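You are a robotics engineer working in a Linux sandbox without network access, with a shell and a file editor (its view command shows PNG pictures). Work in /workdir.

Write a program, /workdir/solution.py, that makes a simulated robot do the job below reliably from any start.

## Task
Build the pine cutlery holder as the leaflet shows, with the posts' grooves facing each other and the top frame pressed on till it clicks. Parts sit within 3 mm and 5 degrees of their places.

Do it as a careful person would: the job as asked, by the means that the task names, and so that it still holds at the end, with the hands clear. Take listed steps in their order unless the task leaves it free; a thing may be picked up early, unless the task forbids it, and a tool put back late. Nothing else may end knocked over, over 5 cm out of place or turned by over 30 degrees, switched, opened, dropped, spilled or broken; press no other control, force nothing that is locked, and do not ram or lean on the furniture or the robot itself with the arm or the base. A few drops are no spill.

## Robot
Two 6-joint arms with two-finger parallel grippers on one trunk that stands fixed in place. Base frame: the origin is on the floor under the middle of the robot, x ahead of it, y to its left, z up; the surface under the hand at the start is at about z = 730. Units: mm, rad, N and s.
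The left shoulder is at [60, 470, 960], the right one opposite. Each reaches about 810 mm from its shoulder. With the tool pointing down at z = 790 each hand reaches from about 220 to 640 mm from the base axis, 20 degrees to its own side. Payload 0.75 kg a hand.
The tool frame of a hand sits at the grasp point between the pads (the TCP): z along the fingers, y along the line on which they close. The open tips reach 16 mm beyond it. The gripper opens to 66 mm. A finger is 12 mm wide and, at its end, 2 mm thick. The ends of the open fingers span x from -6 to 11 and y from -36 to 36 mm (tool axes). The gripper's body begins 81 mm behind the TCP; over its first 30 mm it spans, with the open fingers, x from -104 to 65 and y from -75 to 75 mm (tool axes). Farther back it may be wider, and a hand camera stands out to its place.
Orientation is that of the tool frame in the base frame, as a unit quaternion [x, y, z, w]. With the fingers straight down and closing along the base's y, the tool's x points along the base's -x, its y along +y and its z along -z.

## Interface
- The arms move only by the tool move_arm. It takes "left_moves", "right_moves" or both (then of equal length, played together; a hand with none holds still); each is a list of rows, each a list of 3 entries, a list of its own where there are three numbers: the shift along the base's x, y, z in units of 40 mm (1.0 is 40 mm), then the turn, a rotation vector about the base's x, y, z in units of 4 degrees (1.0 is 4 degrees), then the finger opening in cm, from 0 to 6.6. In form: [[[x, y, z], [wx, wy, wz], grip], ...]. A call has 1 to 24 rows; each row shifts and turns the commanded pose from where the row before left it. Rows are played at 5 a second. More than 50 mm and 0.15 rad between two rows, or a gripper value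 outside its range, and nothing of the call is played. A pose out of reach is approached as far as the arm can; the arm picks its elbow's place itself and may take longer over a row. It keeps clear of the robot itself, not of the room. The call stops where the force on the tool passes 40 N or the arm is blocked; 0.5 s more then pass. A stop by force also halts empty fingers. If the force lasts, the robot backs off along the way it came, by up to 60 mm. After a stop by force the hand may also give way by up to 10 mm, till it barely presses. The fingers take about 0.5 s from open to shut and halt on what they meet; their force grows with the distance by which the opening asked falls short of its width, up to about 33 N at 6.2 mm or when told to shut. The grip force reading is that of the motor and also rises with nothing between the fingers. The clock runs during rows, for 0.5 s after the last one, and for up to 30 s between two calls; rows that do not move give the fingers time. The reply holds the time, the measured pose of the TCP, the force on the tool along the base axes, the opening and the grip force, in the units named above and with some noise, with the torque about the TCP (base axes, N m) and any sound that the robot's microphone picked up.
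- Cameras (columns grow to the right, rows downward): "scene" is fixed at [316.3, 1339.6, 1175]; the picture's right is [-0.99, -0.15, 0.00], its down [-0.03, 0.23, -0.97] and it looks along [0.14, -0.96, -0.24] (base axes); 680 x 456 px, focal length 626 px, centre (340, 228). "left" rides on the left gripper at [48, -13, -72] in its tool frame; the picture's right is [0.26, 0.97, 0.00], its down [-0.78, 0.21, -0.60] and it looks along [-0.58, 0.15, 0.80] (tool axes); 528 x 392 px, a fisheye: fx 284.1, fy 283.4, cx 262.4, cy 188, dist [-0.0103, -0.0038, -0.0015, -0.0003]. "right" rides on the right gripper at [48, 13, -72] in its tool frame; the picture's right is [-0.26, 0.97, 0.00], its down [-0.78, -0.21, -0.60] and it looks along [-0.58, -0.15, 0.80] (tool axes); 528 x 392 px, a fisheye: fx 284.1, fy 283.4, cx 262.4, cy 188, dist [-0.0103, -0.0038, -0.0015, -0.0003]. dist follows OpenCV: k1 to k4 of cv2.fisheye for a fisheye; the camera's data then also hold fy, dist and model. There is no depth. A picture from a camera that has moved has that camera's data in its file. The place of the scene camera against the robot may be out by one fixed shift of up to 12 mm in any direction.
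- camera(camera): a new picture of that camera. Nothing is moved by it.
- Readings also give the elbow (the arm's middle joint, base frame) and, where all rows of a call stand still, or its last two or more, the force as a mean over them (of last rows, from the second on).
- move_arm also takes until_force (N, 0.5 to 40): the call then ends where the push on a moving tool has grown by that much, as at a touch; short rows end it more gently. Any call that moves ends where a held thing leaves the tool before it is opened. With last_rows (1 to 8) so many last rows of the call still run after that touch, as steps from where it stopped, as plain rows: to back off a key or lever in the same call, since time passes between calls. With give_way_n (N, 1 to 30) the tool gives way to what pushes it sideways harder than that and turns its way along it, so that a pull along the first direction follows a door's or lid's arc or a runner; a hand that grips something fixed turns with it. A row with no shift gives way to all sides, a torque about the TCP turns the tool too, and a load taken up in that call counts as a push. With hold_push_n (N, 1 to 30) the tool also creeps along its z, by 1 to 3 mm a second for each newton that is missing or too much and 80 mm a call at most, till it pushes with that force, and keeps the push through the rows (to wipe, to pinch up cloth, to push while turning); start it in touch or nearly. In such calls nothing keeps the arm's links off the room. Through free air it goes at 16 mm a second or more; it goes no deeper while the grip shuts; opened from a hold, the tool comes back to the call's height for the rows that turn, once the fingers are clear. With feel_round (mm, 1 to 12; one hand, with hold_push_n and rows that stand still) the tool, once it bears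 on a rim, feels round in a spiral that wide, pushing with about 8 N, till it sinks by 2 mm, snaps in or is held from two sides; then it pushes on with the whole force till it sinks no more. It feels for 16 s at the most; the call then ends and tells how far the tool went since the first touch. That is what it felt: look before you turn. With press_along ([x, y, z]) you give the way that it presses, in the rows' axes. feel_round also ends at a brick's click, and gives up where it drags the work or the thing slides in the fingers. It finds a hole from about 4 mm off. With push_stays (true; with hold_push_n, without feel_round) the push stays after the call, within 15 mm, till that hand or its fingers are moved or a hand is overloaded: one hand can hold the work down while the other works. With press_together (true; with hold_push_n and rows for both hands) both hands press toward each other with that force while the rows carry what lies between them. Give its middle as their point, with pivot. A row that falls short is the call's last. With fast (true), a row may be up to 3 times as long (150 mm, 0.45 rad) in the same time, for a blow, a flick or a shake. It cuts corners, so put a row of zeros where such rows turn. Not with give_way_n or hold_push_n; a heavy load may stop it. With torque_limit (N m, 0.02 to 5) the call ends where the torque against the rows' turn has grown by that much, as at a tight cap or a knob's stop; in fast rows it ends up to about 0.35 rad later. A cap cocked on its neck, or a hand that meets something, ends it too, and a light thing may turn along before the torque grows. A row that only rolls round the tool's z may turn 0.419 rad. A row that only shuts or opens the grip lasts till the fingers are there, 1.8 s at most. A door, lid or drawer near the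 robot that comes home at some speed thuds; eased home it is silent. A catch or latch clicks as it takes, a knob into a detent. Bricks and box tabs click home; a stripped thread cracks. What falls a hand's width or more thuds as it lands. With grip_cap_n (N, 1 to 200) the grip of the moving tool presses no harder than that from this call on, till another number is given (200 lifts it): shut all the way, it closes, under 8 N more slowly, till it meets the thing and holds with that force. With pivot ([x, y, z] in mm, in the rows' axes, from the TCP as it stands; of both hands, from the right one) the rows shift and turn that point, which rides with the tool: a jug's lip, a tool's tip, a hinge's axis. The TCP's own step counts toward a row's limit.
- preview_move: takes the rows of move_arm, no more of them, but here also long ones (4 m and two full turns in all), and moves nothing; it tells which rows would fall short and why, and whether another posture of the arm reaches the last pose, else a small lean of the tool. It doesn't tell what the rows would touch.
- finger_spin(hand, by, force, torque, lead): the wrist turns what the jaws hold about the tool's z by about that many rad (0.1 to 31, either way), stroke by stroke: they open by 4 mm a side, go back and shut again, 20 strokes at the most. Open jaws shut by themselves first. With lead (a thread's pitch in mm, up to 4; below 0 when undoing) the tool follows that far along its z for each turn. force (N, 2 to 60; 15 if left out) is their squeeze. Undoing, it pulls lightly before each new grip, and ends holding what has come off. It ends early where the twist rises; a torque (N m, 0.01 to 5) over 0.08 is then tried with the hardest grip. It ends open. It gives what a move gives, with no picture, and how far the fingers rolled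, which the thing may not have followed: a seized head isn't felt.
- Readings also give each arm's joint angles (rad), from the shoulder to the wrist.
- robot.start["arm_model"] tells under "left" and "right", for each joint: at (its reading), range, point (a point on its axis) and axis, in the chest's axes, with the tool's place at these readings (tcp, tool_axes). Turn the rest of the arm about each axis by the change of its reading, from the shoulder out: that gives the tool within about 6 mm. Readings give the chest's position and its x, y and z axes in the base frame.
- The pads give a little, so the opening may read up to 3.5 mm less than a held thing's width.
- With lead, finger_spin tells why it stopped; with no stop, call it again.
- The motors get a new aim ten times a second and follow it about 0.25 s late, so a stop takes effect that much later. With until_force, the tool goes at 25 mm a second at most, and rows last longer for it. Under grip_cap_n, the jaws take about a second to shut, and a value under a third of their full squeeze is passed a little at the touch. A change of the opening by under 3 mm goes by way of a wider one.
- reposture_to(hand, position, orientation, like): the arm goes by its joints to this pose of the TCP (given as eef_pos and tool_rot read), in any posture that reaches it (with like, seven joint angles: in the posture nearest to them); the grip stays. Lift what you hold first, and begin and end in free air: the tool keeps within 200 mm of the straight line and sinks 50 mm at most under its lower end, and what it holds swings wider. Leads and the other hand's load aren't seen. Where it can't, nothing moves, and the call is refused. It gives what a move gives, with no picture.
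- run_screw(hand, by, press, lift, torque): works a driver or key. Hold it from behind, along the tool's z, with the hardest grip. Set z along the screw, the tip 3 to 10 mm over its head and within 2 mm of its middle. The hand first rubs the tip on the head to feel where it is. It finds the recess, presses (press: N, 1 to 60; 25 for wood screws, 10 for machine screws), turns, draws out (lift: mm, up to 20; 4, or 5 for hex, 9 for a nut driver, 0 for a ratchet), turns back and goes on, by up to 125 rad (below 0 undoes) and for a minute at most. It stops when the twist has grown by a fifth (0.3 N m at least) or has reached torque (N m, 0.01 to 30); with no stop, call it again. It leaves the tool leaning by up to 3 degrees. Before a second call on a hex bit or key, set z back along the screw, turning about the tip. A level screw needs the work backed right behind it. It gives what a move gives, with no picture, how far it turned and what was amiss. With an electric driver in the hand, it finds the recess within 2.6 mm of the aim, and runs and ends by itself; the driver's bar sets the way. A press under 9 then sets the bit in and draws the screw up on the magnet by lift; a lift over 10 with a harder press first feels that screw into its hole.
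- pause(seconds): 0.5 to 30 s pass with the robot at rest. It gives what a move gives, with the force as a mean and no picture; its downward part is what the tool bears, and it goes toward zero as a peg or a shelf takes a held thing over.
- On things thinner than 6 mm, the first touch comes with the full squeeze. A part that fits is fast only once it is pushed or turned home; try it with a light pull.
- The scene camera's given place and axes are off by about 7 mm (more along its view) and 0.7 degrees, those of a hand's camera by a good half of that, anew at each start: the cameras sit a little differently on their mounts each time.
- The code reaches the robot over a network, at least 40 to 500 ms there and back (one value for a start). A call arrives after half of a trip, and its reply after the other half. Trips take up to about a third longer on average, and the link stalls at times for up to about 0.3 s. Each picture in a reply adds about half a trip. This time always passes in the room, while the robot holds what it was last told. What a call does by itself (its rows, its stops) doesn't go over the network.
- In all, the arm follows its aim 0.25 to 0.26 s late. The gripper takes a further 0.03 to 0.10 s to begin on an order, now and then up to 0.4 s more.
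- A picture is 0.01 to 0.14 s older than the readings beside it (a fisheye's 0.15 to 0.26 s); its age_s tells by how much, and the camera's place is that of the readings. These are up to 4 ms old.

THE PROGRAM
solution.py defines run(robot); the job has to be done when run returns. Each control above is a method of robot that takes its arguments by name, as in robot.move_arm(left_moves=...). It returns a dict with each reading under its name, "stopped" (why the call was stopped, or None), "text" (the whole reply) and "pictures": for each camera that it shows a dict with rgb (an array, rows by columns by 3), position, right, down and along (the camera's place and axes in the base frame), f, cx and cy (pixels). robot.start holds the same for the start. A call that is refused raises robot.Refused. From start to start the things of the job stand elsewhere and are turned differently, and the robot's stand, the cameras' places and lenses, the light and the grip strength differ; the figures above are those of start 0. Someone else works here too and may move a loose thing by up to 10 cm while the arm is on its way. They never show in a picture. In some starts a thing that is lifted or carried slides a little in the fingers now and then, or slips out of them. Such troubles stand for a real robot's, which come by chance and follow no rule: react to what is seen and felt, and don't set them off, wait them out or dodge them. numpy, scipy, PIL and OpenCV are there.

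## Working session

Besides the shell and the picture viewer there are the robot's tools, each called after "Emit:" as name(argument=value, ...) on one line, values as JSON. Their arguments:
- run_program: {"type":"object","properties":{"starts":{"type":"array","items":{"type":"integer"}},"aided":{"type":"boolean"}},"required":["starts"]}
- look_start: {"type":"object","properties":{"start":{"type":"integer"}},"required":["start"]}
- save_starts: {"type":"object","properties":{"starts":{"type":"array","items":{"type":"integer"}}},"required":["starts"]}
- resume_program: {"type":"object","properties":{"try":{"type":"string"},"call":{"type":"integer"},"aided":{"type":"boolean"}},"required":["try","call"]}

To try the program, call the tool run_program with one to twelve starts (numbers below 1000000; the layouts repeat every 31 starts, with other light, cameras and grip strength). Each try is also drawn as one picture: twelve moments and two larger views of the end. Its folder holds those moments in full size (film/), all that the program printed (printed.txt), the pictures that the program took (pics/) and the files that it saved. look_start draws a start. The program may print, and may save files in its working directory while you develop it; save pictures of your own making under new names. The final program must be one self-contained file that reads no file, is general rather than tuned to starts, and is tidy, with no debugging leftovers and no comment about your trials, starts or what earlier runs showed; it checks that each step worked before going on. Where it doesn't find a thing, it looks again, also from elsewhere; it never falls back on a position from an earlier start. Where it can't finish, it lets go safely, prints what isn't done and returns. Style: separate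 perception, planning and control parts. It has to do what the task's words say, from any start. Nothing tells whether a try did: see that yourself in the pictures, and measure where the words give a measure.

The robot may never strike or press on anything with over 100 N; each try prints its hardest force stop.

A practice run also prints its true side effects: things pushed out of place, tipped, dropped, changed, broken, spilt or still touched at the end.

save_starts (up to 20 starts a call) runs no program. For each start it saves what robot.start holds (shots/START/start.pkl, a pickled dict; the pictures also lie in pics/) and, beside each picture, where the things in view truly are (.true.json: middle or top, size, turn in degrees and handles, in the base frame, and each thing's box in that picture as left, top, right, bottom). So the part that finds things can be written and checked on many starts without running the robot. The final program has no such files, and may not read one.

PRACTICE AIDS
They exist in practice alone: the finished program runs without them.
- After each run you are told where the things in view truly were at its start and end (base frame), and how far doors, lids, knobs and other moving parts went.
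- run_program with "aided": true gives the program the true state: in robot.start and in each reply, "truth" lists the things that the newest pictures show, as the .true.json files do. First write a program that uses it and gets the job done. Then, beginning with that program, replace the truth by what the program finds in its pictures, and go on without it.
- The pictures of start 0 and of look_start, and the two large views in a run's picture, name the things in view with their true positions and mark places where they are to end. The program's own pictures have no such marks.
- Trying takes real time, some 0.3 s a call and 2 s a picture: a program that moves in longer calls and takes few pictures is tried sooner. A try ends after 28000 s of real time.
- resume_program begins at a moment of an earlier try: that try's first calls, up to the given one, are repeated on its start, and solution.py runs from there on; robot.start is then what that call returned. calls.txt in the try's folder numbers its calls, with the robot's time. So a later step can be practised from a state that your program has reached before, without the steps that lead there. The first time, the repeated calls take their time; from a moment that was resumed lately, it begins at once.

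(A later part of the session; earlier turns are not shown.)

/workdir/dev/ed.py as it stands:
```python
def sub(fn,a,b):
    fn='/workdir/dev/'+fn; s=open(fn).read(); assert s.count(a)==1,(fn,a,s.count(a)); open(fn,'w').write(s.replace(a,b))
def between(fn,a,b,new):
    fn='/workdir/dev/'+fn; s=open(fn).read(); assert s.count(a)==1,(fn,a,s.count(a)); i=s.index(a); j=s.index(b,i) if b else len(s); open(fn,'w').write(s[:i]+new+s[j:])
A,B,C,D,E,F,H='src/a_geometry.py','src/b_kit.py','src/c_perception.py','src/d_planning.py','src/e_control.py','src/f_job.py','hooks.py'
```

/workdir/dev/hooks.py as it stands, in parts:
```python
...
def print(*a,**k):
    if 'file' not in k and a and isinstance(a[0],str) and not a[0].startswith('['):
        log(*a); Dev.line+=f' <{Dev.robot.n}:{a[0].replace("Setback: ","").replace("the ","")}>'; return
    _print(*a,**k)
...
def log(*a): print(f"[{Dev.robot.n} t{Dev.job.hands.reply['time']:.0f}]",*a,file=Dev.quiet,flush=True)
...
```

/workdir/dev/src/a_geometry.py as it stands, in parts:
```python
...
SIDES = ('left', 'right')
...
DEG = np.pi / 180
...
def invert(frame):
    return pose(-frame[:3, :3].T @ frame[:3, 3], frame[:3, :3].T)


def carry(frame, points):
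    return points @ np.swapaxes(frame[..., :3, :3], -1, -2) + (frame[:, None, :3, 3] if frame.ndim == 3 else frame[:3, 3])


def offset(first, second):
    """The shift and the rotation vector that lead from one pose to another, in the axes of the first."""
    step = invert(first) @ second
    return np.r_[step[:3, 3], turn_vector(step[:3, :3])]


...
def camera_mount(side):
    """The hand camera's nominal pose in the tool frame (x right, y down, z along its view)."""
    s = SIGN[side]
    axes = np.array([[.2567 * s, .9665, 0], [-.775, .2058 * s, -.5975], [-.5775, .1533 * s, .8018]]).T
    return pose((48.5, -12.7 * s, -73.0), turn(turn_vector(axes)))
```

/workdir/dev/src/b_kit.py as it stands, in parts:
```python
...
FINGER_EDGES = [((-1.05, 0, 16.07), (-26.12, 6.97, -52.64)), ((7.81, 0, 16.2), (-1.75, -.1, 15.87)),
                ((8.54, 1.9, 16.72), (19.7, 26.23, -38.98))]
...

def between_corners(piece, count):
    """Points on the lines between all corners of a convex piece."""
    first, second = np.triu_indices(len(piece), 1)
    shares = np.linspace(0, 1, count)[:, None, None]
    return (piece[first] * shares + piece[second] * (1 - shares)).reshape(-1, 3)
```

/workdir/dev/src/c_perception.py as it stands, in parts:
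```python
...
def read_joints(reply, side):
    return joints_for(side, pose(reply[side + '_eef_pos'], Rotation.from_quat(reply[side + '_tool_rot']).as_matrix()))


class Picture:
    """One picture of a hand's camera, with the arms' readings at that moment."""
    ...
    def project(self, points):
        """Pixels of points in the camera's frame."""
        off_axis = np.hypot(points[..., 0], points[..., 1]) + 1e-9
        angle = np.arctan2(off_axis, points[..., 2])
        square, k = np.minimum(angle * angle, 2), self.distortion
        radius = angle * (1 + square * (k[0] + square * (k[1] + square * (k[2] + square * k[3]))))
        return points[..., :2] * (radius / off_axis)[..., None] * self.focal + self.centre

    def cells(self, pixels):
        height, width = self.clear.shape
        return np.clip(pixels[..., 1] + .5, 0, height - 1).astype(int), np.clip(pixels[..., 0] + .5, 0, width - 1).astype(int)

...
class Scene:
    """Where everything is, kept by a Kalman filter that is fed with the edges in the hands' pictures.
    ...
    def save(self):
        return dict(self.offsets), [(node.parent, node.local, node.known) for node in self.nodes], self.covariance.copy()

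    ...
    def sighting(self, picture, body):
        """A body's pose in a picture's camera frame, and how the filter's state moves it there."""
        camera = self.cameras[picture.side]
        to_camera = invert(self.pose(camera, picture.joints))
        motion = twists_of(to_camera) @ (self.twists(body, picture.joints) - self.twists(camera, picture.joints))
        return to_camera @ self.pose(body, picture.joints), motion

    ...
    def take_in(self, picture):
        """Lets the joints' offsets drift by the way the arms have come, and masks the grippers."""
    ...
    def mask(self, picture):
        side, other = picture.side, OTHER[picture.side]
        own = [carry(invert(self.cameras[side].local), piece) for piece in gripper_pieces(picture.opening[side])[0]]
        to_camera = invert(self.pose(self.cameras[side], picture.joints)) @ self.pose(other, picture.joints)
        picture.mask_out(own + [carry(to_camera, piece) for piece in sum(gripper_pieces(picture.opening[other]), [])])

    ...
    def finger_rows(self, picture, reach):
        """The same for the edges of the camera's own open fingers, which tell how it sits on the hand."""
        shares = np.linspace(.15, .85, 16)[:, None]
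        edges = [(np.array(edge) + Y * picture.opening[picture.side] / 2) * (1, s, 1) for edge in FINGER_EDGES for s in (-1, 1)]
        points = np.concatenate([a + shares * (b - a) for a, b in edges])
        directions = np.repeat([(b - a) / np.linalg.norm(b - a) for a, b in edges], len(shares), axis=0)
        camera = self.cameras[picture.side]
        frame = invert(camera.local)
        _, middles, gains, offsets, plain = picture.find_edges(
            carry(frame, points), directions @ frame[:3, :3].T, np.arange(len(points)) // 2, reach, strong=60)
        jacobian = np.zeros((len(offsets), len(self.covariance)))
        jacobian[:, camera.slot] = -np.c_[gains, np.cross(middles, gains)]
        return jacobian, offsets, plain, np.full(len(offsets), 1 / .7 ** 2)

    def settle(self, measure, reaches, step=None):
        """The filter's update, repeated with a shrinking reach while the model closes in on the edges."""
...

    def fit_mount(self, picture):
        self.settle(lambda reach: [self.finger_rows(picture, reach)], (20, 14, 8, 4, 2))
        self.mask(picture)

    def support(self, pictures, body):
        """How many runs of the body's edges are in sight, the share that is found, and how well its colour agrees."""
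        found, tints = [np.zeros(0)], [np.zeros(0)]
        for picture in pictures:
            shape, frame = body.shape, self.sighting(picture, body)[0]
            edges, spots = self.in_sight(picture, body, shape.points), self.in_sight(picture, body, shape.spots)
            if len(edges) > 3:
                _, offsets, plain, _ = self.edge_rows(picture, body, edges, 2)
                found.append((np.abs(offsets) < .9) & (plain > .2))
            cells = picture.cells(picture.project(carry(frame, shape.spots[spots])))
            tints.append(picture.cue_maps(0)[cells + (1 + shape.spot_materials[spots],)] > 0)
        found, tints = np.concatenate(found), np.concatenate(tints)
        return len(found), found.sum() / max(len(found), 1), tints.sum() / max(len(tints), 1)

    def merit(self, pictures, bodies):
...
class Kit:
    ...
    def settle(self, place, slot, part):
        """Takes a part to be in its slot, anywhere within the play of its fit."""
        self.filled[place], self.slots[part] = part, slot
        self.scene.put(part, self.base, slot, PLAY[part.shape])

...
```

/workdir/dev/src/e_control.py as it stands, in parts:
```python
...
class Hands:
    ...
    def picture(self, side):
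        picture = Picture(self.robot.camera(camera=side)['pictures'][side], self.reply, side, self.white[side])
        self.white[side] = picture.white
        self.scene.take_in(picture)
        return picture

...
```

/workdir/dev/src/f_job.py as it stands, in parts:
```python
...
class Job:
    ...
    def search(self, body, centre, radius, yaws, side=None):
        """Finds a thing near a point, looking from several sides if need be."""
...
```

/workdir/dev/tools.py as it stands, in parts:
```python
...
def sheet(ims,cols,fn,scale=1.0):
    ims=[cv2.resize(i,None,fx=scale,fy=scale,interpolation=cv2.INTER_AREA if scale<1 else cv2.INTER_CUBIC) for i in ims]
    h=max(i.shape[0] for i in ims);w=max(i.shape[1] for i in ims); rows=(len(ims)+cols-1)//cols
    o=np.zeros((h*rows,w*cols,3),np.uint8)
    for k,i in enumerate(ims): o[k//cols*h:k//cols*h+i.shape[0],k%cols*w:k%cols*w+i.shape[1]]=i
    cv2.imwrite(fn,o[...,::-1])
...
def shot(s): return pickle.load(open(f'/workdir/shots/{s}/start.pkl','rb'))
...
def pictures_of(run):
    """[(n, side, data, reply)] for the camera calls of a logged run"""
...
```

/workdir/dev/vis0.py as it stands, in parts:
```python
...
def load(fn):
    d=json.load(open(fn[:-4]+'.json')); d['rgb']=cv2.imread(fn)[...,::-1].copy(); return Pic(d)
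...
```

```bash
cd /workdir; cat dev/tools.py dev/lib.py; ls runs/024_start126; cat runs/024_start126/printed.txt | cut -c1-1500
```

```text
import pickle, json, time, sys
np.set_printoptions(suppress=True,precision=2,linewidth=200)
def sheet(ims,cols,fn,scale=1.0):
    ims=[cv2.resize(i,None,fx=scale,fy=scale,interpolation=cv2.INTER_AREA if scale<1 else cv2.INTER_CUBIC) for i in ims]
    h=max(i.shape[0] for i in ims);w=max(i.shape[1] for i in ims); rows=(len(ims)+cols-1)//cols
    o=np.zeros((h*rows,w*cols,3),np.uint8)
    for k,i in enumerate(ims): o[k//cols*h:k//cols*h+i.shape[0],k%cols*w:k%cols*w+i.shape[1]]=i
    cv2.imwrite(fn,o[...,::-1])
def draw(scene,pic,sc=1.5,gamma=.7,crop=None,text='',dots=True):
    im=(255*(pic.rgb/255.)**gamma).astype(np.uint8); im[~pic.clear,2]=np.minimum(im[~pic.clear,2].astype(int)+40,255)
    x0,y0,x1,y1=crop or (0,0,im.shape[1],im.shape[0])
    im=cv2.resize(im[y0:y1,x0:x1],None,fx=sc,fy=sc,interpolation=cv2.INTER_CUBIC)
    for b in scene.bodies() if dots else ():
        i=scene.in_sight(pic,b,b.shape.points)
        for u in pic.project(carry(scene.sighting(pic,b)[0],b.shape.points[i])):
            cv2.circle(im,tuple((((u-[x0,y0]+.5)*sc-.5)*16).astype(int)),8,(0,255,0),-1,cv2.LINE_AA,4)
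    cv2.putText(im,text,(4,14),0,.5,(255,255,0),1)
    return im
def truth(s):
    T={}
    for c in ['scene','left','right']:
        for t in json.load(open(f'/workdir/shots/{s%31}/pics/000_{c}.true.json'))['things']: T[(t['name'],tuple(t['centre']))]=t
    return list(T.values())
def shot(s): return pickle.load(open(f'/workdir/shots/{s}/start.pkl','rb'))
def tpose(t):
    T=upright(t['centre'][0],t['centre'][1],t['foot_top_z'][0],t['yaw']*DEG)
    if t['name']=='wide panel': T[:3,3]-=2.5*T[:3,1]
    return T
def six(T): return np.r_[T[:3,3],turn_vector(T[:3,:3])/DEG]
def kit_scene(o):
    S=Scene({s:read_joints(o,s) for s in SIDES}); B={}
    for n,sh,rack in(('post board',POST_BOARD,POST_RACK),('panel board',PANEL_BOARD,PANEL_RACK)):
        B[n]=S.add(n,sh)
        for k,(p,x,y,yaw) in enumerate(rack):
            nm={POST:'post',WIDE_PANEL:'wide',NARROW_PANEL:'narrow'}[p]+str(k); B[nm]=S.add(nm,p)
            S.put(B[nm],B[n],upright(x,y,BOARD_THICKNESS,yaw),spread(.7,.2,.4,.7))
    B['pine base']=S.add('pine base',BASE); B['top frame']=S.add('top frame',FRAME)
    return S,B
def extra(o): return [l for l in o['text'].split('\n') if l.strip() and not l.startswith(('left_','right_','time','chest','left joints','right joints'))]
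class Spy:
    """wraps the robot: logs all calls"""
    def __init__(self,robot): self.r=robot; self.start=robot.start; self.Refused=robot.Refused; self.log=[('start',{},robot.start)]; self.n=0
    def __getattr__(self,name):
        f=getattr(self.r,name)
        def g(**a):
            o=f(**a); self.n+=1; self.log.append((name,a,o))
            if name!='camera' and (extra(o) or o['stopped']): print('   !',self.n,o.get('time'),o['stopped'],extra(o))
            return o
        return g
    def dump(self): pickle.dump(self.log,open('log.pkl','wb'))
def replay(fn):
    """yield (n,name,args,reply,side,cmdpose,[row poses]) with the command reconstructed"""
    log=pickle.load(open(fn,'rb')); cmd={}; out=[]
    for n,(name,a,o) in enumerate(log):
        if name=='reposture_to':
            cmd[a['hand']]=pose(a['position'],Rotation.from_quat(a['orientation']).as_matrix()); out.append((n,name,a,o,a['hand'],cmd[a['hand']],[]))
        if name=='move_arm':
          for side in SIDES:
            if side+'_moves' not in a or cmd.get(side) is None: continue
            T=cmd[side]; ps=[]
            for s,w,g in a[side+'_moves']:
                T=pose(T[:3,3]+40*np.array(s),turn(np.array(w)*4*DEG)@T[:3,:3]); ps.append(T)
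            cmd[side]=T
            if o['stopped'] or 'out of reach' in o['text'] or 'hold_push_n' in a: cmd[side]=None
            else: out.append((n,name,a,o,side,T,ps))
    return out
def which(robot):
    return min(range(31),key=lambda s:np.linalg.norm(np.r_[shot(s)['left_eef_pos'],shot(s)['right_eef_pos']]-np.r_[robot.start['left_eef_pos'],robot.start['right_eef_pos']]))
def plot(series,w=700,h=450,title=''):
    im=np.full((h,w,3),255,np.uint8); al=np.concatenate([np.array(s) for s in series]); lo,hi=al.min(0),al.max(0)
    f=lambda p:(int(30+(p[0]-lo[0])/(hi[0]-lo[0]+1e-9)*(w-50)),int(h-25-(p[1]-lo[1])/(hi[1]-lo[1]+1e-9)*(h-50)))
    for s,c in zip(series,[(255,0,0),(0,130,0),(0,0,255),(0,0,0)]):
        for a,b in zip(s,s[1:]): cv2.line(im,f(a),f(b),c,1); cv2.circle(im,f(b),2,c,-1)
    cv2.putText(im,f'{title} x {lo[0]:.1f}..{hi[0]:.1f} y {lo[1]:.1f}..{hi[1]:.1f}',(5,15),0,.5,(0,0,0)); return im
def true_kit(st):
    T=[t for t in truth(st) if 'foot_top_z' in t]; TT={t['name']:tpose(t) for t in T}
    if 'panel board' not in TT: TT['panel board']=upright(505,-190,730,-np.pi/2)
    if 'post board' not in TT: TT['post board']=upright(348,188,730,-85*DEG)
    S=Scene({s:joints_for(s,hand_pose([300,330*SIGN[s],1080])) for s in SIDES}); K=Kit(S)
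    for b,n in((K.base,'pine base'),(K.frame,'top frame'),(K.boards[0],'post board'),(K.boards[1],'panel board')): S.put(b,None,TT[n],np.ones(6))
    return S,K
def lean_of(g): return round(float(np.arctan2(-g[2,0],-g[2,2])/DEG))
def pictures_of(run):
    """[(n, side, data, reply)] for the camera calls of a logged run"""
    import glob
    from PIL import Image
    log=pickle.load(open(f'/workdir/runs/{run}/log.pkl','rb')); fs=[f for f in sorted(glob.glob(f'/workdir/runs/{run}/pics/*.png'),key=lambda f:int(f.split('/')[-1].split('_')[0])) if not f.split('/')[-1].startswith('000')]
    out=[]; reply=None; k=0; n=0
    for name,a,o in log:
        if name=='camera':
            if k>=len(fs): break
            d=json.load(open(fs[k][:-3]+'json')); d['rgb']=np.array(Image.open(fs[k]).convert('RGB')); d['file']=fs[k]; k+=1; out.append((n,a['camera'],d,reply))
        else: reply=o
        n+=name!='start'
    return out
"""dev: all of src in this namespace, plus drawing and truth helpers"""
import glob as _g, pickle, json, sys, time
for _f in sorted(_g.glob('/workdir/dev/src/*.py')): exec(compile(open(_f).read(),_f,'exec'))
exec(open('/workdir/dev/tools.py').read())
calls.txt
cp117.pkl
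cp163.pkl
cp207.pkl
cp22.pkl
cp58.pkl
cp78.pkl
detail.txt
film
film.png
log.pkl
ov00.jpg
ov01.jpg
ov02.jpg
ov03.jpg
ov04.jpg
ov05.jpg
ov06.jpg
ov07.jpg
ov08.jpg
ov09.jpg
ov10.jpg
ov11.jpg
ov12.jpg
ov13.jpg
ov14.jpg
ov15.jpg
ov16.jpg
ov17.jpg
ov18.jpg
pics
printed.txt
solution.py
[669 t1331]  cl5:2 [Sl5c] cl5:4 cl10:8 cr15:4 <249:wide panel stuck on its way down.> <280:base was not found.> <308:base is not where it should be.> <338:base was not found.> <365:base was not found.> <397:base was not found.> <426:base was not found.> <455:base was not found.> <484:base was not found.> <513:base was not found.> <538:base is not where it should be.> <609:wide panel does not stand in its place.> <638:base was not found.> <668:base was not found.> | cpu 157s
```

```bash
cd /workdir; grep -n "" runs/024_start126/detail.txt | awk -F'[][ ]' '$2>=195 && $2<=262' | cut -c1-200
```

```text
105:[195 t286]   lower dz -2.0 h 10.7 seen 0.03 0.39 10.66 -0.35 0.05 -0.08 | read 0.2 0.5 10.7 | held -2.53 -0.06 -2.00 -0.09 0.16 -0.22 | F [-5. -5.  3.] 0.90 0.92
106:[197 t287]   lower dz -2.0 h 7.0 seen -0.18 0.17 7.03 -0.43 0.15 -0.10 | read -0.4 0.3 6.8 | held -2.53 -0.06 -1.99 -0.10 0.22 -0.22 | F [-1. -2.  1.] 0.98 0.92
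107:[199 t288]   push_home dz -8.0 h 0.0 seen -0.09 0.11 0.00 -0.49 0.12 0.07 | read -0.6 0.6 -0.2 | held -2.51 -0.07 -2.02 -0.11 0.23 -0.21 | F [-2. -4.  2.] 0.93 0.93
108:[201 t290]   push_home dz -3.5 h -0.5 seen -0.30 0.08 -0.47 -0.56 0.16 0.10 | read -0.1 0.1 -0.2 | held -2.53 -0.06 -2.02 -0.12 0.30 -0.21 | F [-2. -3.  6.] 0.92 0.92
109:[203 t291]   push_home dz -3.5 h -0.5 seen 0.08 0.60 -0.47 -0.17 0.09 0.07 | read 0.2 -0.0 -0.6 | held -2.49 -0.03 -2.25 -0.18 -0.12 -0.18 | F [-0. -2. 11.] 0.89 0.93
110:[207 t296] look release ov6 base:67/0.70/0.99
111:[207 t296] fitted corner post dabs 4 blocked 0 final -0.01 -0.24 -0.15 -0.10 -0.13 0.48 part 4:46/0.98/1.00
112:[207 t296] == wide panel left part 5 lean 0 at [25.  0. 78.] slot [ 0. 37.] cost 0.2
113:[212 t312] look pick ov6 post board:24/0.92/0.98
114:[214 t315] look pick ov6 post board:18/0.94/0.97
115:[215 t316] shut 5.3 22.8
116:[217 t319] look pick ov6 part 5:46/0.93/0.72
117:[220 t326]   carry_over  h 128.3 seen 1.79 -13.20 127.92 -1.12 0.37 0.22 | read -1.7 -0.9 123.2 | held 0.45 -7.42 -4.98 -0.16 -0.74 -1.83 | F [-6.  8. -3.] 0.83 0.67
118:[222 t329]   carry_over  h 100.7 seen 0.28 0.53 100.66 -0.09 0.03 0.14 | read 1.0 -0.5 99.2 | held 0.48 -7.43 -5.09 -0.16 -0.73 -1.87 | F [-3.  4. -2.] 0.83 0.67
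119:[223 t332]   dab -1.44 0.87 102.31 0.13 0.27 0.02
120:[224 t332]   enter  h 102.6 seen -1.45 0.67 102.35 0.12 0.22 0.01 | read -1.4 0.9 102.3 | held 0.51 -7.44 -5.17 -0.16 -0.71 -1.89 | F [ 1. -2.  3.] 0.88 0.67
121:[226 t334]   lower dz -9.0 h 93.6 seen -1.81 1.14 93.39 0.12 0.18 0.16 | read -1.7 1.0 93.5 | held 0.52 -7.45 -5.25 -0.16 -0.70 -1.90 | F [ 0. -2.  2.] 0.83 0.69
122:[227 t337]   dab 0.40 -0.12 101.34 0.46 0.43 0.16
123:[229 t338]   lower dz -9.0 h 91.1 seen 0.40 -0.04 90.78 0.27 0.37 0.22 | read 0.5 -0.1 90.8 | held 0.49 -7.44 -5.14 -0.14 -0.76 -1.90 | F [-0.  1.  1.] 0.78 0.65
124:[231 t340]   lower dz -2.0 h 89.7 seen 0.01 0.10 89.28 0.32 0.39 0.15 | read -0.0 0.2 89.4 | held 0.46 -7.44 -5.04 -0.12 -0.78 -1.90 | F [-1. -0.  1.] 0.78 0.65
125:[233 t342]   lower dz -2.0 h 88.1 seen -0.21 0.14 87.72 0.46 0.43 0.21 | read 0.0 0.2 87.7 | held 0.44 -7.43 -4.95 -0.12 -0.79 -1.89 | F [ 1. -2.  2.] 0.80 0.65
126:[235 t343]   lower dz -2.0 h 85.4 seen -0.13 -0.25 85.03 0.46 0.41 0.19 | read -0.2 -0.2 85.2 | held 0.42 -7.43 -4.88 -0.11 -0.78 -1.89 | F [ 0. -3.  2.] 0.76 0.63
127:[237 t345]   lower dz -2.0 h 83.5 seen -0.32 -0.13 83.12 0.37 0.41 0.16 | read -0.4 -0.5 83.2 | held 0.39 -7.43 -4.81 -0.11 -0.79 -1.87 | F [-0. -0.  1.] 0.76 0.65
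128:[239 t347]   push_home dz -8.0 h 76.1 seen -0.42 -0.25 75.61 0.51 0.54 0.27 | read -0.4 -0.3 75.6 | held 0.38 -7.43 -4.75 -0.11 -0.80 -1.84 | F [ 1. -1.  1.] 0.82 0.67
129:[241 t349]   push_home dz -14.0 h 62.7 seen -0.37 -0.39 62.12 0.60 0.56 0.64 | read -0.0 -0.7 62.2 | held 0.37 -7.43 -4.73 -0.10 -0.79 -1.82 | F [ 1. -1.  3.] 0.79 0.69
130:[243 t352]   push_home dz -20.0 h 43.3 seen -0.70 -0.06 42.77 0.59 0.53 0.70 | read -0.2 -0.6 42.9 | held 0.40 -7.43 -4.75 -0.09 -0.80 -1.79 | F [ 0. -1.  2.] 1.00 0.69
131:[245 t354]   push_home dz -20.0 h 22.0 seen -0.30 -0.18 21.56 0.56 0.48 1.17 | read -0.1 -0.9 21.4 | held 0.40 -7.44 -4.76 -0.09 -0.77 -1.78 | F [ 1. -2.  2.] 1.00 0.75
132:[247 t356]   push_home dz -20.0 h 6.1 seen -1.03 0.66 5.29 0.63 0.85 0.76 | read -0.3 0.4 5.2 | held 0.36 -7.41 -4.70 -0.18 -1.15 -1.81 | F [-1. -1.  6.] 0.81 0.77
133:[249 t358]   push_home dz -9.6 h 6.8 seen -1.57 3.40 5.58 1.63 1.28 -0.26 | read -1.7 5.1 5.3 | held 0.35 -7.42 -4.66 -0.19 -1.09 -1.82 | F [ 1. -2. 17.] 0.19 0.71
134:[249 t358] Setback: the wide panel stuck on its way down.
135:[252 t367] locate post board False
136:[254 t371] locate post board False
137:[256 t376] locate post board True 386.67 212.45 731.77 -0.04 0.07 -89.63 post board:67/0.63/0.94
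138:[260 t386] locate panel board True 405.10 -340.25 729.67 0.04 -0.00 -89.44 panel board:78/0.96/0.96
```

View /workdir/runs/024_start126/ov07.jpg

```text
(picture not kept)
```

View /workdir/runs/024_start126/ov08.jpg

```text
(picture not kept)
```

```bash
cd /workdir; awk -F'[][ ]' '$2<=165' runs/024_start126/detail.txt | grep -v "lower\|  dab" | cut -c1-190
```

```text
[5 t9] locate panel board True 392.23 -364.44 730.00 -0.00 0.01 -98.12 panel board:78/0.88/0.93
[8 t14] locate panel board True 410.16 -364.04 729.99 -0.02 0.02 -98.19 panel board:77/0.92/0.92
[11 t18] locate top frame True 435.23 -504.40 736.52 4.23 -2.94 64.60 top frame:231/0.89/0.91
[15 t26] locate post board True 393.12 200.35 730.04 -0.00 0.01 -86.76 post board:70/0.94/0.94
[18 t31] locate post board True 392.00 198.04 730.16 -0.09 0.03 -88.94 post board:75/0.95/0.99
[22 t42] locate base True 428.54 -61.72 730.08 0.03 0.01 -43.64 base:126/0.90/1.00
[22 t42] == corner post left part 2 lean 5 at [ 0.  2. 86.] slot [-62.  37.] cost 0.1
[25 t52] look pick ov0 post board:36/0.97/0.99
[27 t56] look pick ov0 post board:30/0.80/0.97
[29 t58] look pick ov0 post board:29/0.83/0.99
[30 t59] shut 17.4 22.9
[32 t62] look pick ov0 part 2:36/1.00/1.00
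[35 t69]   carry_over  h 49.2 seen 10.26 3.79 49.18 0.57 -0.68 -0.62 | read 1.8 -1.1 41.4 | held 1.58 -7.08 2.10 -0.34 -0.96 -1.36 | F [-10.  12.  -1.] 1.00 0.82
[37 t72]   carry_over  h 20.2 seen -1.28 -0.03 20.17 -0.12 0.09 -0.02 | read -1.4 -0.1 20.0 | held 1.61 -7.09 2.10 -0.32 -0.90 -1.34 | F [ 0. -2.  1.] 0.97 0.83
[39 t75]   enter  h 19.7 seen 0.89 1.80 19.70 0.46 0.19 0.03 | read 0.8 1.2 19.1 | held 1.65 -7.10 2.10 -0.30 -0.91 -1.32 | F [ 1. -2.  3.] 1.00 0.88
[50 t84]   push_home dz -8.0 h 0.7 seen -0.31 -0.06 0.75 -0.02 0.44 0.25 | read -0.6 -0.2 0.6 | held 1.77 -7.14 1.97 -0.22 -0.90 -1.33 | F [ 2. -1.  2.] 1.00 0.92
[52 t85]   push_home dz -4.0 h -0.9 seen -0.45 0.51 -0.87 0.09 -0.05 0.42 | read -1.2 0.7 -0.8 | held 1.86 -7.28 1.78 0.18 -0.76 -1.46 | F [ 4. -5.  8.] 0.97 0.92
[54 t86]   push_home dz -3.5 h -0.8 seen -0.30 0.61 -0.85 -0.16 -0.11 0.39 | read -0.5 0.9 -0.9 | held 1.92 -7.29 1.79 0.26 -0.50 -1.46 | F [ 2. -2. 10.] 0.94 0.87
[58 t91] look release ov1 base:92/0.86/0.98
[58 t91] fitted corner post dabs 2 blocked 0 final -0.25 -0.07 -0.17 0.01 -0.18 0.08 part 2:55/0.95/0.98
[58 t91] == corner post left part 2 lean 5 at [ 0.  2. 86.] slot [-62.  37.] cost 0.6
[58 t91] == slide (430,-59,-43) -> (346,-27,-7)
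[60 t94] look pick ov1 base:90/0.87/1.00
[62 t97] look pick ov1 base:81/0.94/0.99
[63 t98] shut 17.5 23.2
[65 t100] look pick ov2 part 2:36/0.94/1.00
[68 t108]   slide_base  h -0.4 seen -0.04 0.21 -0.38 3.15 -0.74 -0.15 | read 5.8 -2.3 1.6 | held 2.39 -7.01 1.29 0.05 -2.91 -2.37 | F [ 7. -8.  2.] 0.94 0.96
[70 t111]   slide_base  h 3.7 seen -0.77 0.11 3.66 0.31 0.00 -0.09 | read -1.0 -0.6 2.8 | held 2.31 -6.99 1.27 0.13 -3.13 -2.36 | F [-4.  5. -0.] 0.97 0.92
[72 t113]   push_home dz -7.2 h 3.7 seen -0.26 0.36 3.72 0.55 -0.39 -0.56 | read 2.0 1.5 3.8 | held 2.30 -6.97 1.29 0.12 -3.10 -2.41 | F [ 0. -1.  4.] 0.94 0.88
[74 t114]   push_home dz -4.0 h -0.3 seen -0.00 0.15 -0.29 0.40 -0.41 -0.67 | read 0.4 0.6 -0.2 | held 2.38 -6.94 1.27 0.08 -2.83 -2.38 | F [ 2. -2.  7.] 0.91 0.93
[78 t119] look release ov2 base:92/0.90/0.91
[78 t119] slid to (359,-27,-4) final -0.52 0.06 -0.02 -0.13 -0.18 0.16
[78 t119] == corner post left part 1 lean 5 at [-0. -2. 86.] slot [-62. -37.] cost 0.2
[81 t126] look pick ov2 post board:49/0.73/0.99
[83 t129] look pick ov2 post board:49/0.71/0.96
[84 t131] shut 17.6 23.4
[86 t133] look pick ov2 part 1:71/0.93/0.95
[90 t142]   carry_over  h 50.1 seen 8.43 -6.65 50.10 -0.71 -0.98 0.32 | read 0.5 -1.0 42.9 | held 2.76 -6.76 -1.01 -0.78 -0.21 -1.27 | F [ 1. -4.  1.] 0.87 0.81
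[92 t146]   carry_over  h 18.0 seen -1.13 2.07 18.02 0.66 0.28 -0.22 | read -0.8 2.3 18.4 | held 2.79 -6.75 -1.00 -0.74 0.11 -1.32 | F [-3.  8. -2.] 0.83 0.84
[94 t149]   enter  h 19.4 seen 0.79 -2.10 19.39 -0.24 -0.10 -0.06 | read 1.3 -1.3 18.9 | held 2.76 -6.75 -1.04 -0.71 -0.08 -1.34 | F [-0. -2.  3.] 0.80 0.81
[111 t165]   push_home dz -8.0 h 0.3 seen 0.03 -0.18 0.25 0.26 0.20 0.24 | read -0.1 0.1 0.3 | held 2.99 -6.83 -1.29 -0.47 -0.31 -1.37 | F [ 1. -2.  6.] 0.84 0.88
[113 t166]   push_home dz -3.8 h 0.1 seen 0.04 -0.22 0.12 0.56 0.68 0.34 | read 1.7 -1.8 0.0 | held 3.23 -6.99 -1.60 0.36 0.40 -1.52 | F [ 2. -6.  9.] 0.81 0.82
[117 t171] look release ov3 base:61/0.79/1.00
[117 t171] fitted corner post dabs 4 blocked 0 final 0.02 -0.15 -0.15 -0.13 0.46 0.20 part 1:85/0.86/0.84
[117 t171] == corner post left part 3 lean 10 at [ 0.  2. 86.] slot [62. 37.] cost 0.2
[120 t178] look pick ov3 post board:17/1.00/0.91
[122 t181] look pick ov3 post board:10/0.50/0.95
[124 t183] look pick ov3 post board:10/0.50/0.95
[125 t185] shut 17.1 22.9
[127 t187] look pick ov4 part 3:40/0.88/0.96
[130 t194]   carry_over  h 45.8 seen -1.95 3.22 45.83 0.53 0.32 0.43 | read -1.6 0.2 41.3 | held -0.95 -6.70 0.82 -0.52 -1.34 -0.66 | F [ 3. -3.  1.] 0.93 0.85
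[132 t197]   carry_over  h 19.7 seen 0.73 -0.32 19.71 -0.40 -0.05 0.33 | read 0.2 0.0 19.4 | held -0.95 -6.66 0.89 -0.51 -1.18 -0.84 | F [-0. -1. -0.] 0.90 0.84
[134 t200]   enter  h 20.3 seen -1.55 1.19 20.34 -0.04 -0.18 0.08 | read -0.6 0.7 20.0 | held -0.94 -6.64 0.92 -0.50 -1.12 -0.96 | F [ 2. -2.  3.] 0.82 0.84
[155 t227]   push_home dz -8.0 h 0.2 seen -0.81 -0.24 0.21 0.23 0.05 0.70 | read -0.7 -0.3 0.5 | held -0.95 -6.65 0.90 -0.26 -1.20 -1.40 | F [ 2. -2.  6.] 0.92 0.85
[157 t229]   push_home dz -3.7 h 0.2 seen -0.89 -0.36 0.23 -0.73 -0.33 0.82 | read -1.7 1.0 0.3 | held -0.71 -6.79 0.87 0.27 -0.11 -1.58 | F [-6.  6.  4.] 0.92 0.84
[159 t230]   push_home dz -3.7 h 0.0 seen -0.54 -0.32 0.04 -0.70 -0.37 0.69 | read -1.0 -0.4 0.1 | held -0.79 -6.76 0.94 0.29 -0.17 -1.58 | F [-6.  6.  8.] 0.92 0.83
[163 t235] look release ov5 base:77/0.90/0.94
[163 t235] fitted corner post dabs 8 blocked 0 final -0.27 -0.07 -0.04 -0.34 -0.03 0.35 part 3:65/0.78/0.96
[163 t235] == corner post right part 4 lean 15 at [ 0.  2. 87.] slot [ 62. -37.] cost 1.1
```

View /workdir/runs/024_start126/ov06.jpg

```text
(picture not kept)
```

```bash
cd /workdir/dev; cat > t30.py <<'EOF'
from lib import *
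import glob,re
for d in sorted(glob.glob('/workdir/runs/024_*')):
    cps=sorted(glob.glob(d+'/cp*.pkl'),key=lambda f:int(re.findall(r'cp(\d+)',f)[0]))
    s=''
    for f in (cps[0],cps[-1]):
        c=pickle.load(open(f,'rb'))
        for k,side in enumerate(SIDES):
            o=offset(camera_mount(side),c['nodes'][k][1]); o[:3]=camera_mount(side)[:3,:3]@o[:3]; o[3:]/=DEG
            s+=f' {side[0]} '+' '.join(f'{x:5.1f}' for x in o)
        s+=' |'
    ys={'left':[],'right':[]}; side=None
    for l in open(d+'/detail.txt'):
        m=re.search(r'== \w+ ?\w* (left|right) ',l)
        if m: side=m.group(1)
        m=re.search(r'carry_over.*held (\S+) (\S+) (\S+) (\S+) (\S+) (\S+)',l)
        if m: ys[side].append([float(m.group(i)) for i in (2,4,6)])
    print(d[-3:],s,[np.median(v,axis=0).round(1).tolist() if v else None for v in ys.values()])
EOF
python t30.py
```

```text
126  l  -0.5  -2.5  -3.9   0.2   0.5  -1.6 r  -4.3  -3.7   1.8  -0.0  -0.1  -0.1 | l  -1.0  -2.1  -2.2   0.2   0.6  -1.4 r  -4.1  -4.1   1.8  -0.1   0.2  -0.1 | [[-6.8, -0.3, -1.3], [-0.0, 0.1, -0.2]]
127  l   0.9   0.3  -2.5  -0.3   0.1   0.1 r  -3.6  -0.5  -2.7   0.0   0.1  -0.2 | l   1.1   0.5  -2.7  -0.3  -0.0   0.1 r  -3.5  -1.0  -2.9   0.1   0.4  -0.1 | [[0.2, 0.3, 0.1], [1.5, -2.2, 0.8]]
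128  l  -2.5   2.2   1.5   0.2   0.1   0.1 r  -0.4   4.8   2.7  -0.2   0.4  -0.8 | l  -2.4   2.7   1.4   0.2  -0.2   0.1 r  -0.2   4.9   2.1  -0.1   0.5  -0.7 | [[0.0, -0.2, 0.2], [-2.8, 0.2, -0.5]]
133  l  -2.3   1.9   4.3   0.2  -0.1   0.1 r  -1.6  -3.4   1.6  -0.2  -0.2   0.4 | l  -2.2   2.5   4.0   0.2  -0.4   0.1 r  -1.5  -3.9   1.5  -0.2   0.1   0.4 | [[0.3, -0.0, -0.1], [-0.0, 0.2, 0.1]]
134  l  -2.5   0.5  -7.1  -0.0   0.0   0.6 r   0.4  -1.9   5.6   0.0  -0.1   0.2 | l  -2.3   0.5  -6.9  -0.2  -0.0   0.5 r   0.4  -1.9   5.6  -0.0  -0.1   0.2 | [[1.6, 1.4, 0.1], [0.2, 0.1, 0.4]]
135  l   1.9   0.0  -0.7  -0.3   0.4  -0.1 r  -1.3  -2.4   0.1  -0.0  -0.1   0.3 | l   1.9   0.4  -1.1  -0.1   0.3  -0.0 r  -1.3  -2.6  -0.1   0.0   0.0   0.3 | [[0.3, 0.3, 0.2], [-0.0, 0.2, -0.0]]
136  l   1.9  -2.0  -3.7  -0.3   0.3   0.3 r   6.0  -1.4  -1.4   0.2  -0.1   0.1 | l   2.8  -0.9  -3.1  -1.1  -0.4   0.3 r   5.8  -0.7  -1.3   0.2  -0.5   0.1 | [[0.3, 0.5, 0.5], None]
139  l   7.7   3.6  -6.1  -0.3   0.3   0.1 r  -2.0  -1.6   1.6  -0.2  -0.1   0.2 | l   8.0   3.7  -6.1  -0.4   0.2   0.0 r  -2.1  -1.8   1.5  -0.1   0.0   0.2 | [[0.3, 0.2, -0.1], [-0.1, -0.0, -0.1]]
142  l   1.5   1.0   7.3  -0.0   0.2   0.1 r   5.7   5.4  -5.4   0.1  -0.1   0.3 | l   1.8   1.2   7.4  -0.3  -0.0   0.1 r   6.0   5.8  -5.2  -0.2  -0.3   0.4 | [[0.2, -0.2, -0.1], [0.5, 0.5, 0.3]]
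146  l   2.8  -5.5  -5.4   0.1  -0.1  -0.4 r   3.0   1.3  -5.5  -0.1  -0.1  -0.2 | l   2.8  -5.3  -5.8   0.2  -0.2  -0.4 r   3.0   0.6  -6.1   0.2   0.3  -0.2 | [[0.3, -0.1, 0.2], [0.2, 0.7, 0.3]]
150  l   2.0  -3.0  -1.7   0.2   0.1   0.5 r   0.6  -3.1  -0.1  -0.4  -0.3  -0.4 | l   2.2  -2.9  -1.7   0.0   0.1   0.5 r   0.8  -3.5  -0.1  -0.5  -0.1  -0.3 | [[1.7, -0.0, -4.0], None]
153  l   0.9  -0.6  -2.6  -0.0  -0.1   0.2 r   3.5   0.9  -2.5  -0.1  -0.2  -0.1 | l   1.1  -0.3  -2.8  -0.1  -0.2   0.2 r   3.6   0.4  -2.9  -0.0   0.1  -0.1 | [[0.4, 0.5, 0.3], [-0.1, 0.0, 0.0]]
```

```bash
cd /workdir/dev; cat > t31.py <<'EOF'
from lib import *
import glob,re
def finger_overlay(S,p,sc=1):
    im=(255*(p.rgb/255.)**.55).astype(np.uint8); im=cv2.resize(im,None,fx=sc,fy=sc,interpolation=cv2.INTER_CUBIC)
    fr=invert(S.cameras[p.side].local)
    for e in FINGER_EDGES:
        for s in(-1,1):
            a,b=(np.array(e)+Y*p.opening[p.side]/2)*(1,s,1)
            for u in p.project(carry(fr,a+np.linspace(0,1,25)[:,None]*(b-a))): cv2.circle(im,tuple((((u+.5)*sc-.5)*16).astype(int)),10,(0,255,0),-1,cv2.LINE_AA,4)
    return im
if __name__=='__main__':
  ims=[]
  for run,side in (('126','left'),('127','right'),('128','right'),('134','left'),('150','left'),('142','right')):
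    n,_,d,r=[x for x in pictures_of('024_start'+run) if x[1]==side][0]
    S=Scene({s:read_joints(r,s) for s in SIDES}); p=Picture(d,r,side); S.take_in(p); S.fit_mount(p)
    ims.append(finger_overlay(S,p,1.3))
  sheet(ims,3,'/workdir/view/a.png')
EOF
python t31.py
```

```text
(no output)
```

View /workdir/view/a.png

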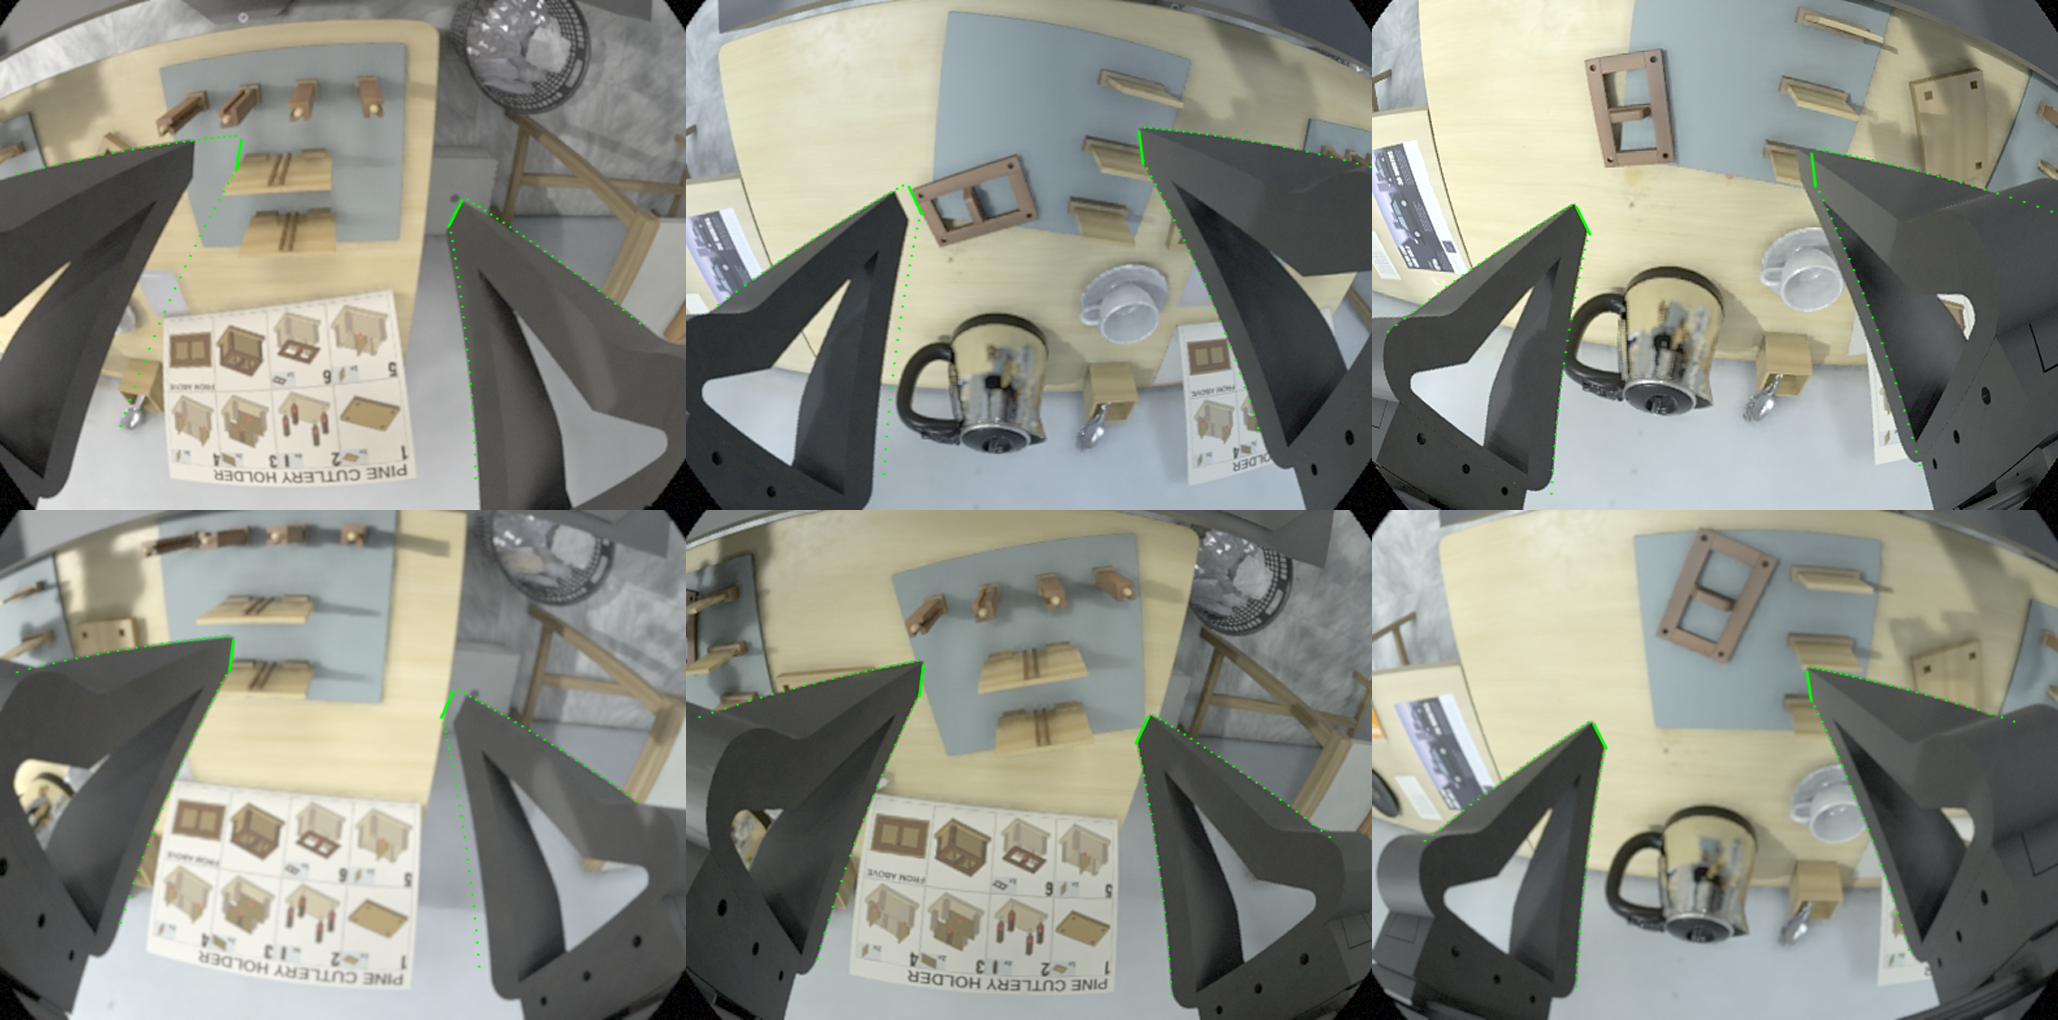

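```bash
cd /workdir/dev; python - <<'EOF'
from ed import *
sub(B,'''def between_corners(piece, count):''','''def finger_outline(opening):
    """Points on both fingers' edges, the edges' directions, and a point inside the finger of each."""
    shares = np.linspace(.15, .85, 16)[:, None]
    edges = [(np.array([*edge, (0, 12, -25)]) + Y * opening / 2) * (1, s, 1) for edge in FINGER_EDGES for s in (-1, 1)]
    return (np.concatenate([a + shares * (b - a) for a, b, _ in edges]),
            np.repeat([(b - a) / np.linalg.norm(b - a) for a, b, _ in edges], len(shares), axis=0),
            np.repeat([inside for _, _, inside in edges], len(shares), axis=0))


def between_corners(piece, count):''')
between(C,'''        shares = np.linspace(.15, .85, 16)[:, None]
        edges = [(np.array(edge)''','''        camera = self.cameras[picture.side]
        frame = invert(camera.local)''','''        points, directions, _ = finger_outline(picture.opening[picture.side])
''')
between(C,'''    def fit_mount(self, picture):''','''    def support(self''','''    def fit_mount(self, picture):
        """Finds how the camera sits on its hand from the dark fingers' outline. Tells whether that was plain to see."""
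        saved, camera = self.save(), self.cameras[picture.side]
        points, directions, inside = (carry(invert(camera.local), column) if k != 1 else column @ camera.local[:3, :3]
                                      for k, column in enumerate(finger_outline(picture.opening[picture.side])))
        outward = np.cross(directions, points / np.linalg.norm(points, axis=1)[:, None])
        outward *= np.sign((outward * (points - inside)).sum(1))[:, None] / np.linalg.norm(outward, axis=1)[:, None]
        shifts = np.array(list(itertools.product(np.arange(-15, 15.1, 1.5), repeat=3)))
        light = cv2.GaussianBlur(np.log(picture.smooth.mean(2) + 12), (0, 0), 1.5)
        beyond, within = (light[picture.cells(picture.project(points + s * outward - shifts[:, None]))] for s in (1.2, -1.2))
        step = np.zeros(len(self.covariance))
        step[camera.slot][:3] = shifts[np.clip(beyond - within, -.3, .3).mean(1).argmax()]
        self.settle(lambda reach: [self.finger_rows(picture, reach)], (7, 5, 3, 2), step)
        _, offsets, plain, _ = self.finger_rows(picture, 3)
        self.found=((np.abs(offsets) < 1.5) & (plain > .1)).reshape(6, -1).mean(1)
        self.mask(picture)

''')
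EOF
cat > t32.py <<'EOF'
from lib import *
from t31 import finger_overlay
import glob,os
cases=[]
for d in sorted(glob.glob('/workdir/runs/024_*')):
    P=pictures_of(os.path.basename(d))
    for side in SIDES:
        x=[x for x in P if x[1]==side]
        cases.append((d[-3:]+side[0],side,x[0][2],x[0][3]))
for s in sorted(int(os.path.basename(d)) for d in glob.glob('/workdir/shots/*')):
    o=shot(s)
    for side in SIDES: cases.append((f's{s}{side[0]}',side,o['pictures'][side],o))
out=[]
for name,side,d,r in cases:
    S=Scene({s:read_joints(r,s) for s in SIDES}); p=Picture(d,r,side); S.take_in(p); t=time.time(); S.fit_mount(p)
    o=offset(camera_mount(side),S.cameras[side].local); o[:3]=camera_mount(side)[:3,:3]@o[:3]; o[3:]/=DEG
    im=finger_overlay(S,p,1); cv2.putText(im,name,(5,20),0,.7,(255,255,0),2)
    out.append((S.found.mean(),name,o,S.found,im))
print(len(out),time.time()-t,np.std([o[2] for o in out],0),np.mean([o[2] for o in out],0),np.abs([o[2] for o in out]).max(0))
out.sort(key=lambda o:o[0])
for o in out[:12]: print(f'{o[0]:.2f}',*o[1:4])
sheet([o[4] for o in out[:12]],4,'/workdir/view/a.png')
EOF
python t32.py
```

```text
86 0.12181830406188965 [3.14 2.43 4.07 0.16 0.18 0.22] [ 0.01 -0.17  0.1  -0.02  0.04  0.03] [ 7.58  7.94 11.69  0.62  0.44  0.79]
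0.77 s12l [ 0.01  0.76  4.31 -0.03  0.42  0.26] [1.   0.   1.   0.62 1.   1.  ]
0.90 s7l [ 0.03 -1.12  0.94  0.13 -0.12  0.25] [1.   0.38 1.   1.   1.   1.  ]
0.92 s23r [ 2.26 -4.13  1.78 -0.01 -0.3  -0.27] [0.88 1.   0.75 1.   0.88 1.  ]
0.96 136l [ 1.75 -1.82 -3.82 -0.18  0.22  0.36] [1.   1.   1.   1.   1.   0.75]
0.96 s5l [-7.56 -3.68  3.96 -0.01 -0.23 -0.12] [1.   0.75 1.   1.   1.   1.  ]
0.96 s10r [ 1.38  1.79 -0.14 -0.28 -0.29  0.1 ] [0.75 1.   1.   1.   1.   1.  ]
0.96 s12r [-1.57  1.18  3.98 -0.07 -0.08 -0.79] [1.   1.   1.   0.75 1.   1.  ]
0.96 s22r [ 3.23  0.34  1.49 -0.27 -0.02  0.04] [0.75 1.   1.   1.   1.   1.  ]
0.98 126l [-4.96  5.19 11.69  0.17  0.17  0.39] [1.   1.   1.   1.   0.88 1.  ]
0.98 127l [ 0.85  0.3  -2.55 -0.21  0.12  0.11] [1.   1.   1.   1.   0.88 1.  ]
0.98 128l [-2.41  2.16  1.59  0.09  0.06  0.12] [1.   1.   1.   1.   1.   0.88]
0.98 142r [ 5.8   5.12 -5.42  0.08  0.03  0.3 ] [1.   1.   1.   0.88 1.   1.  ]
```

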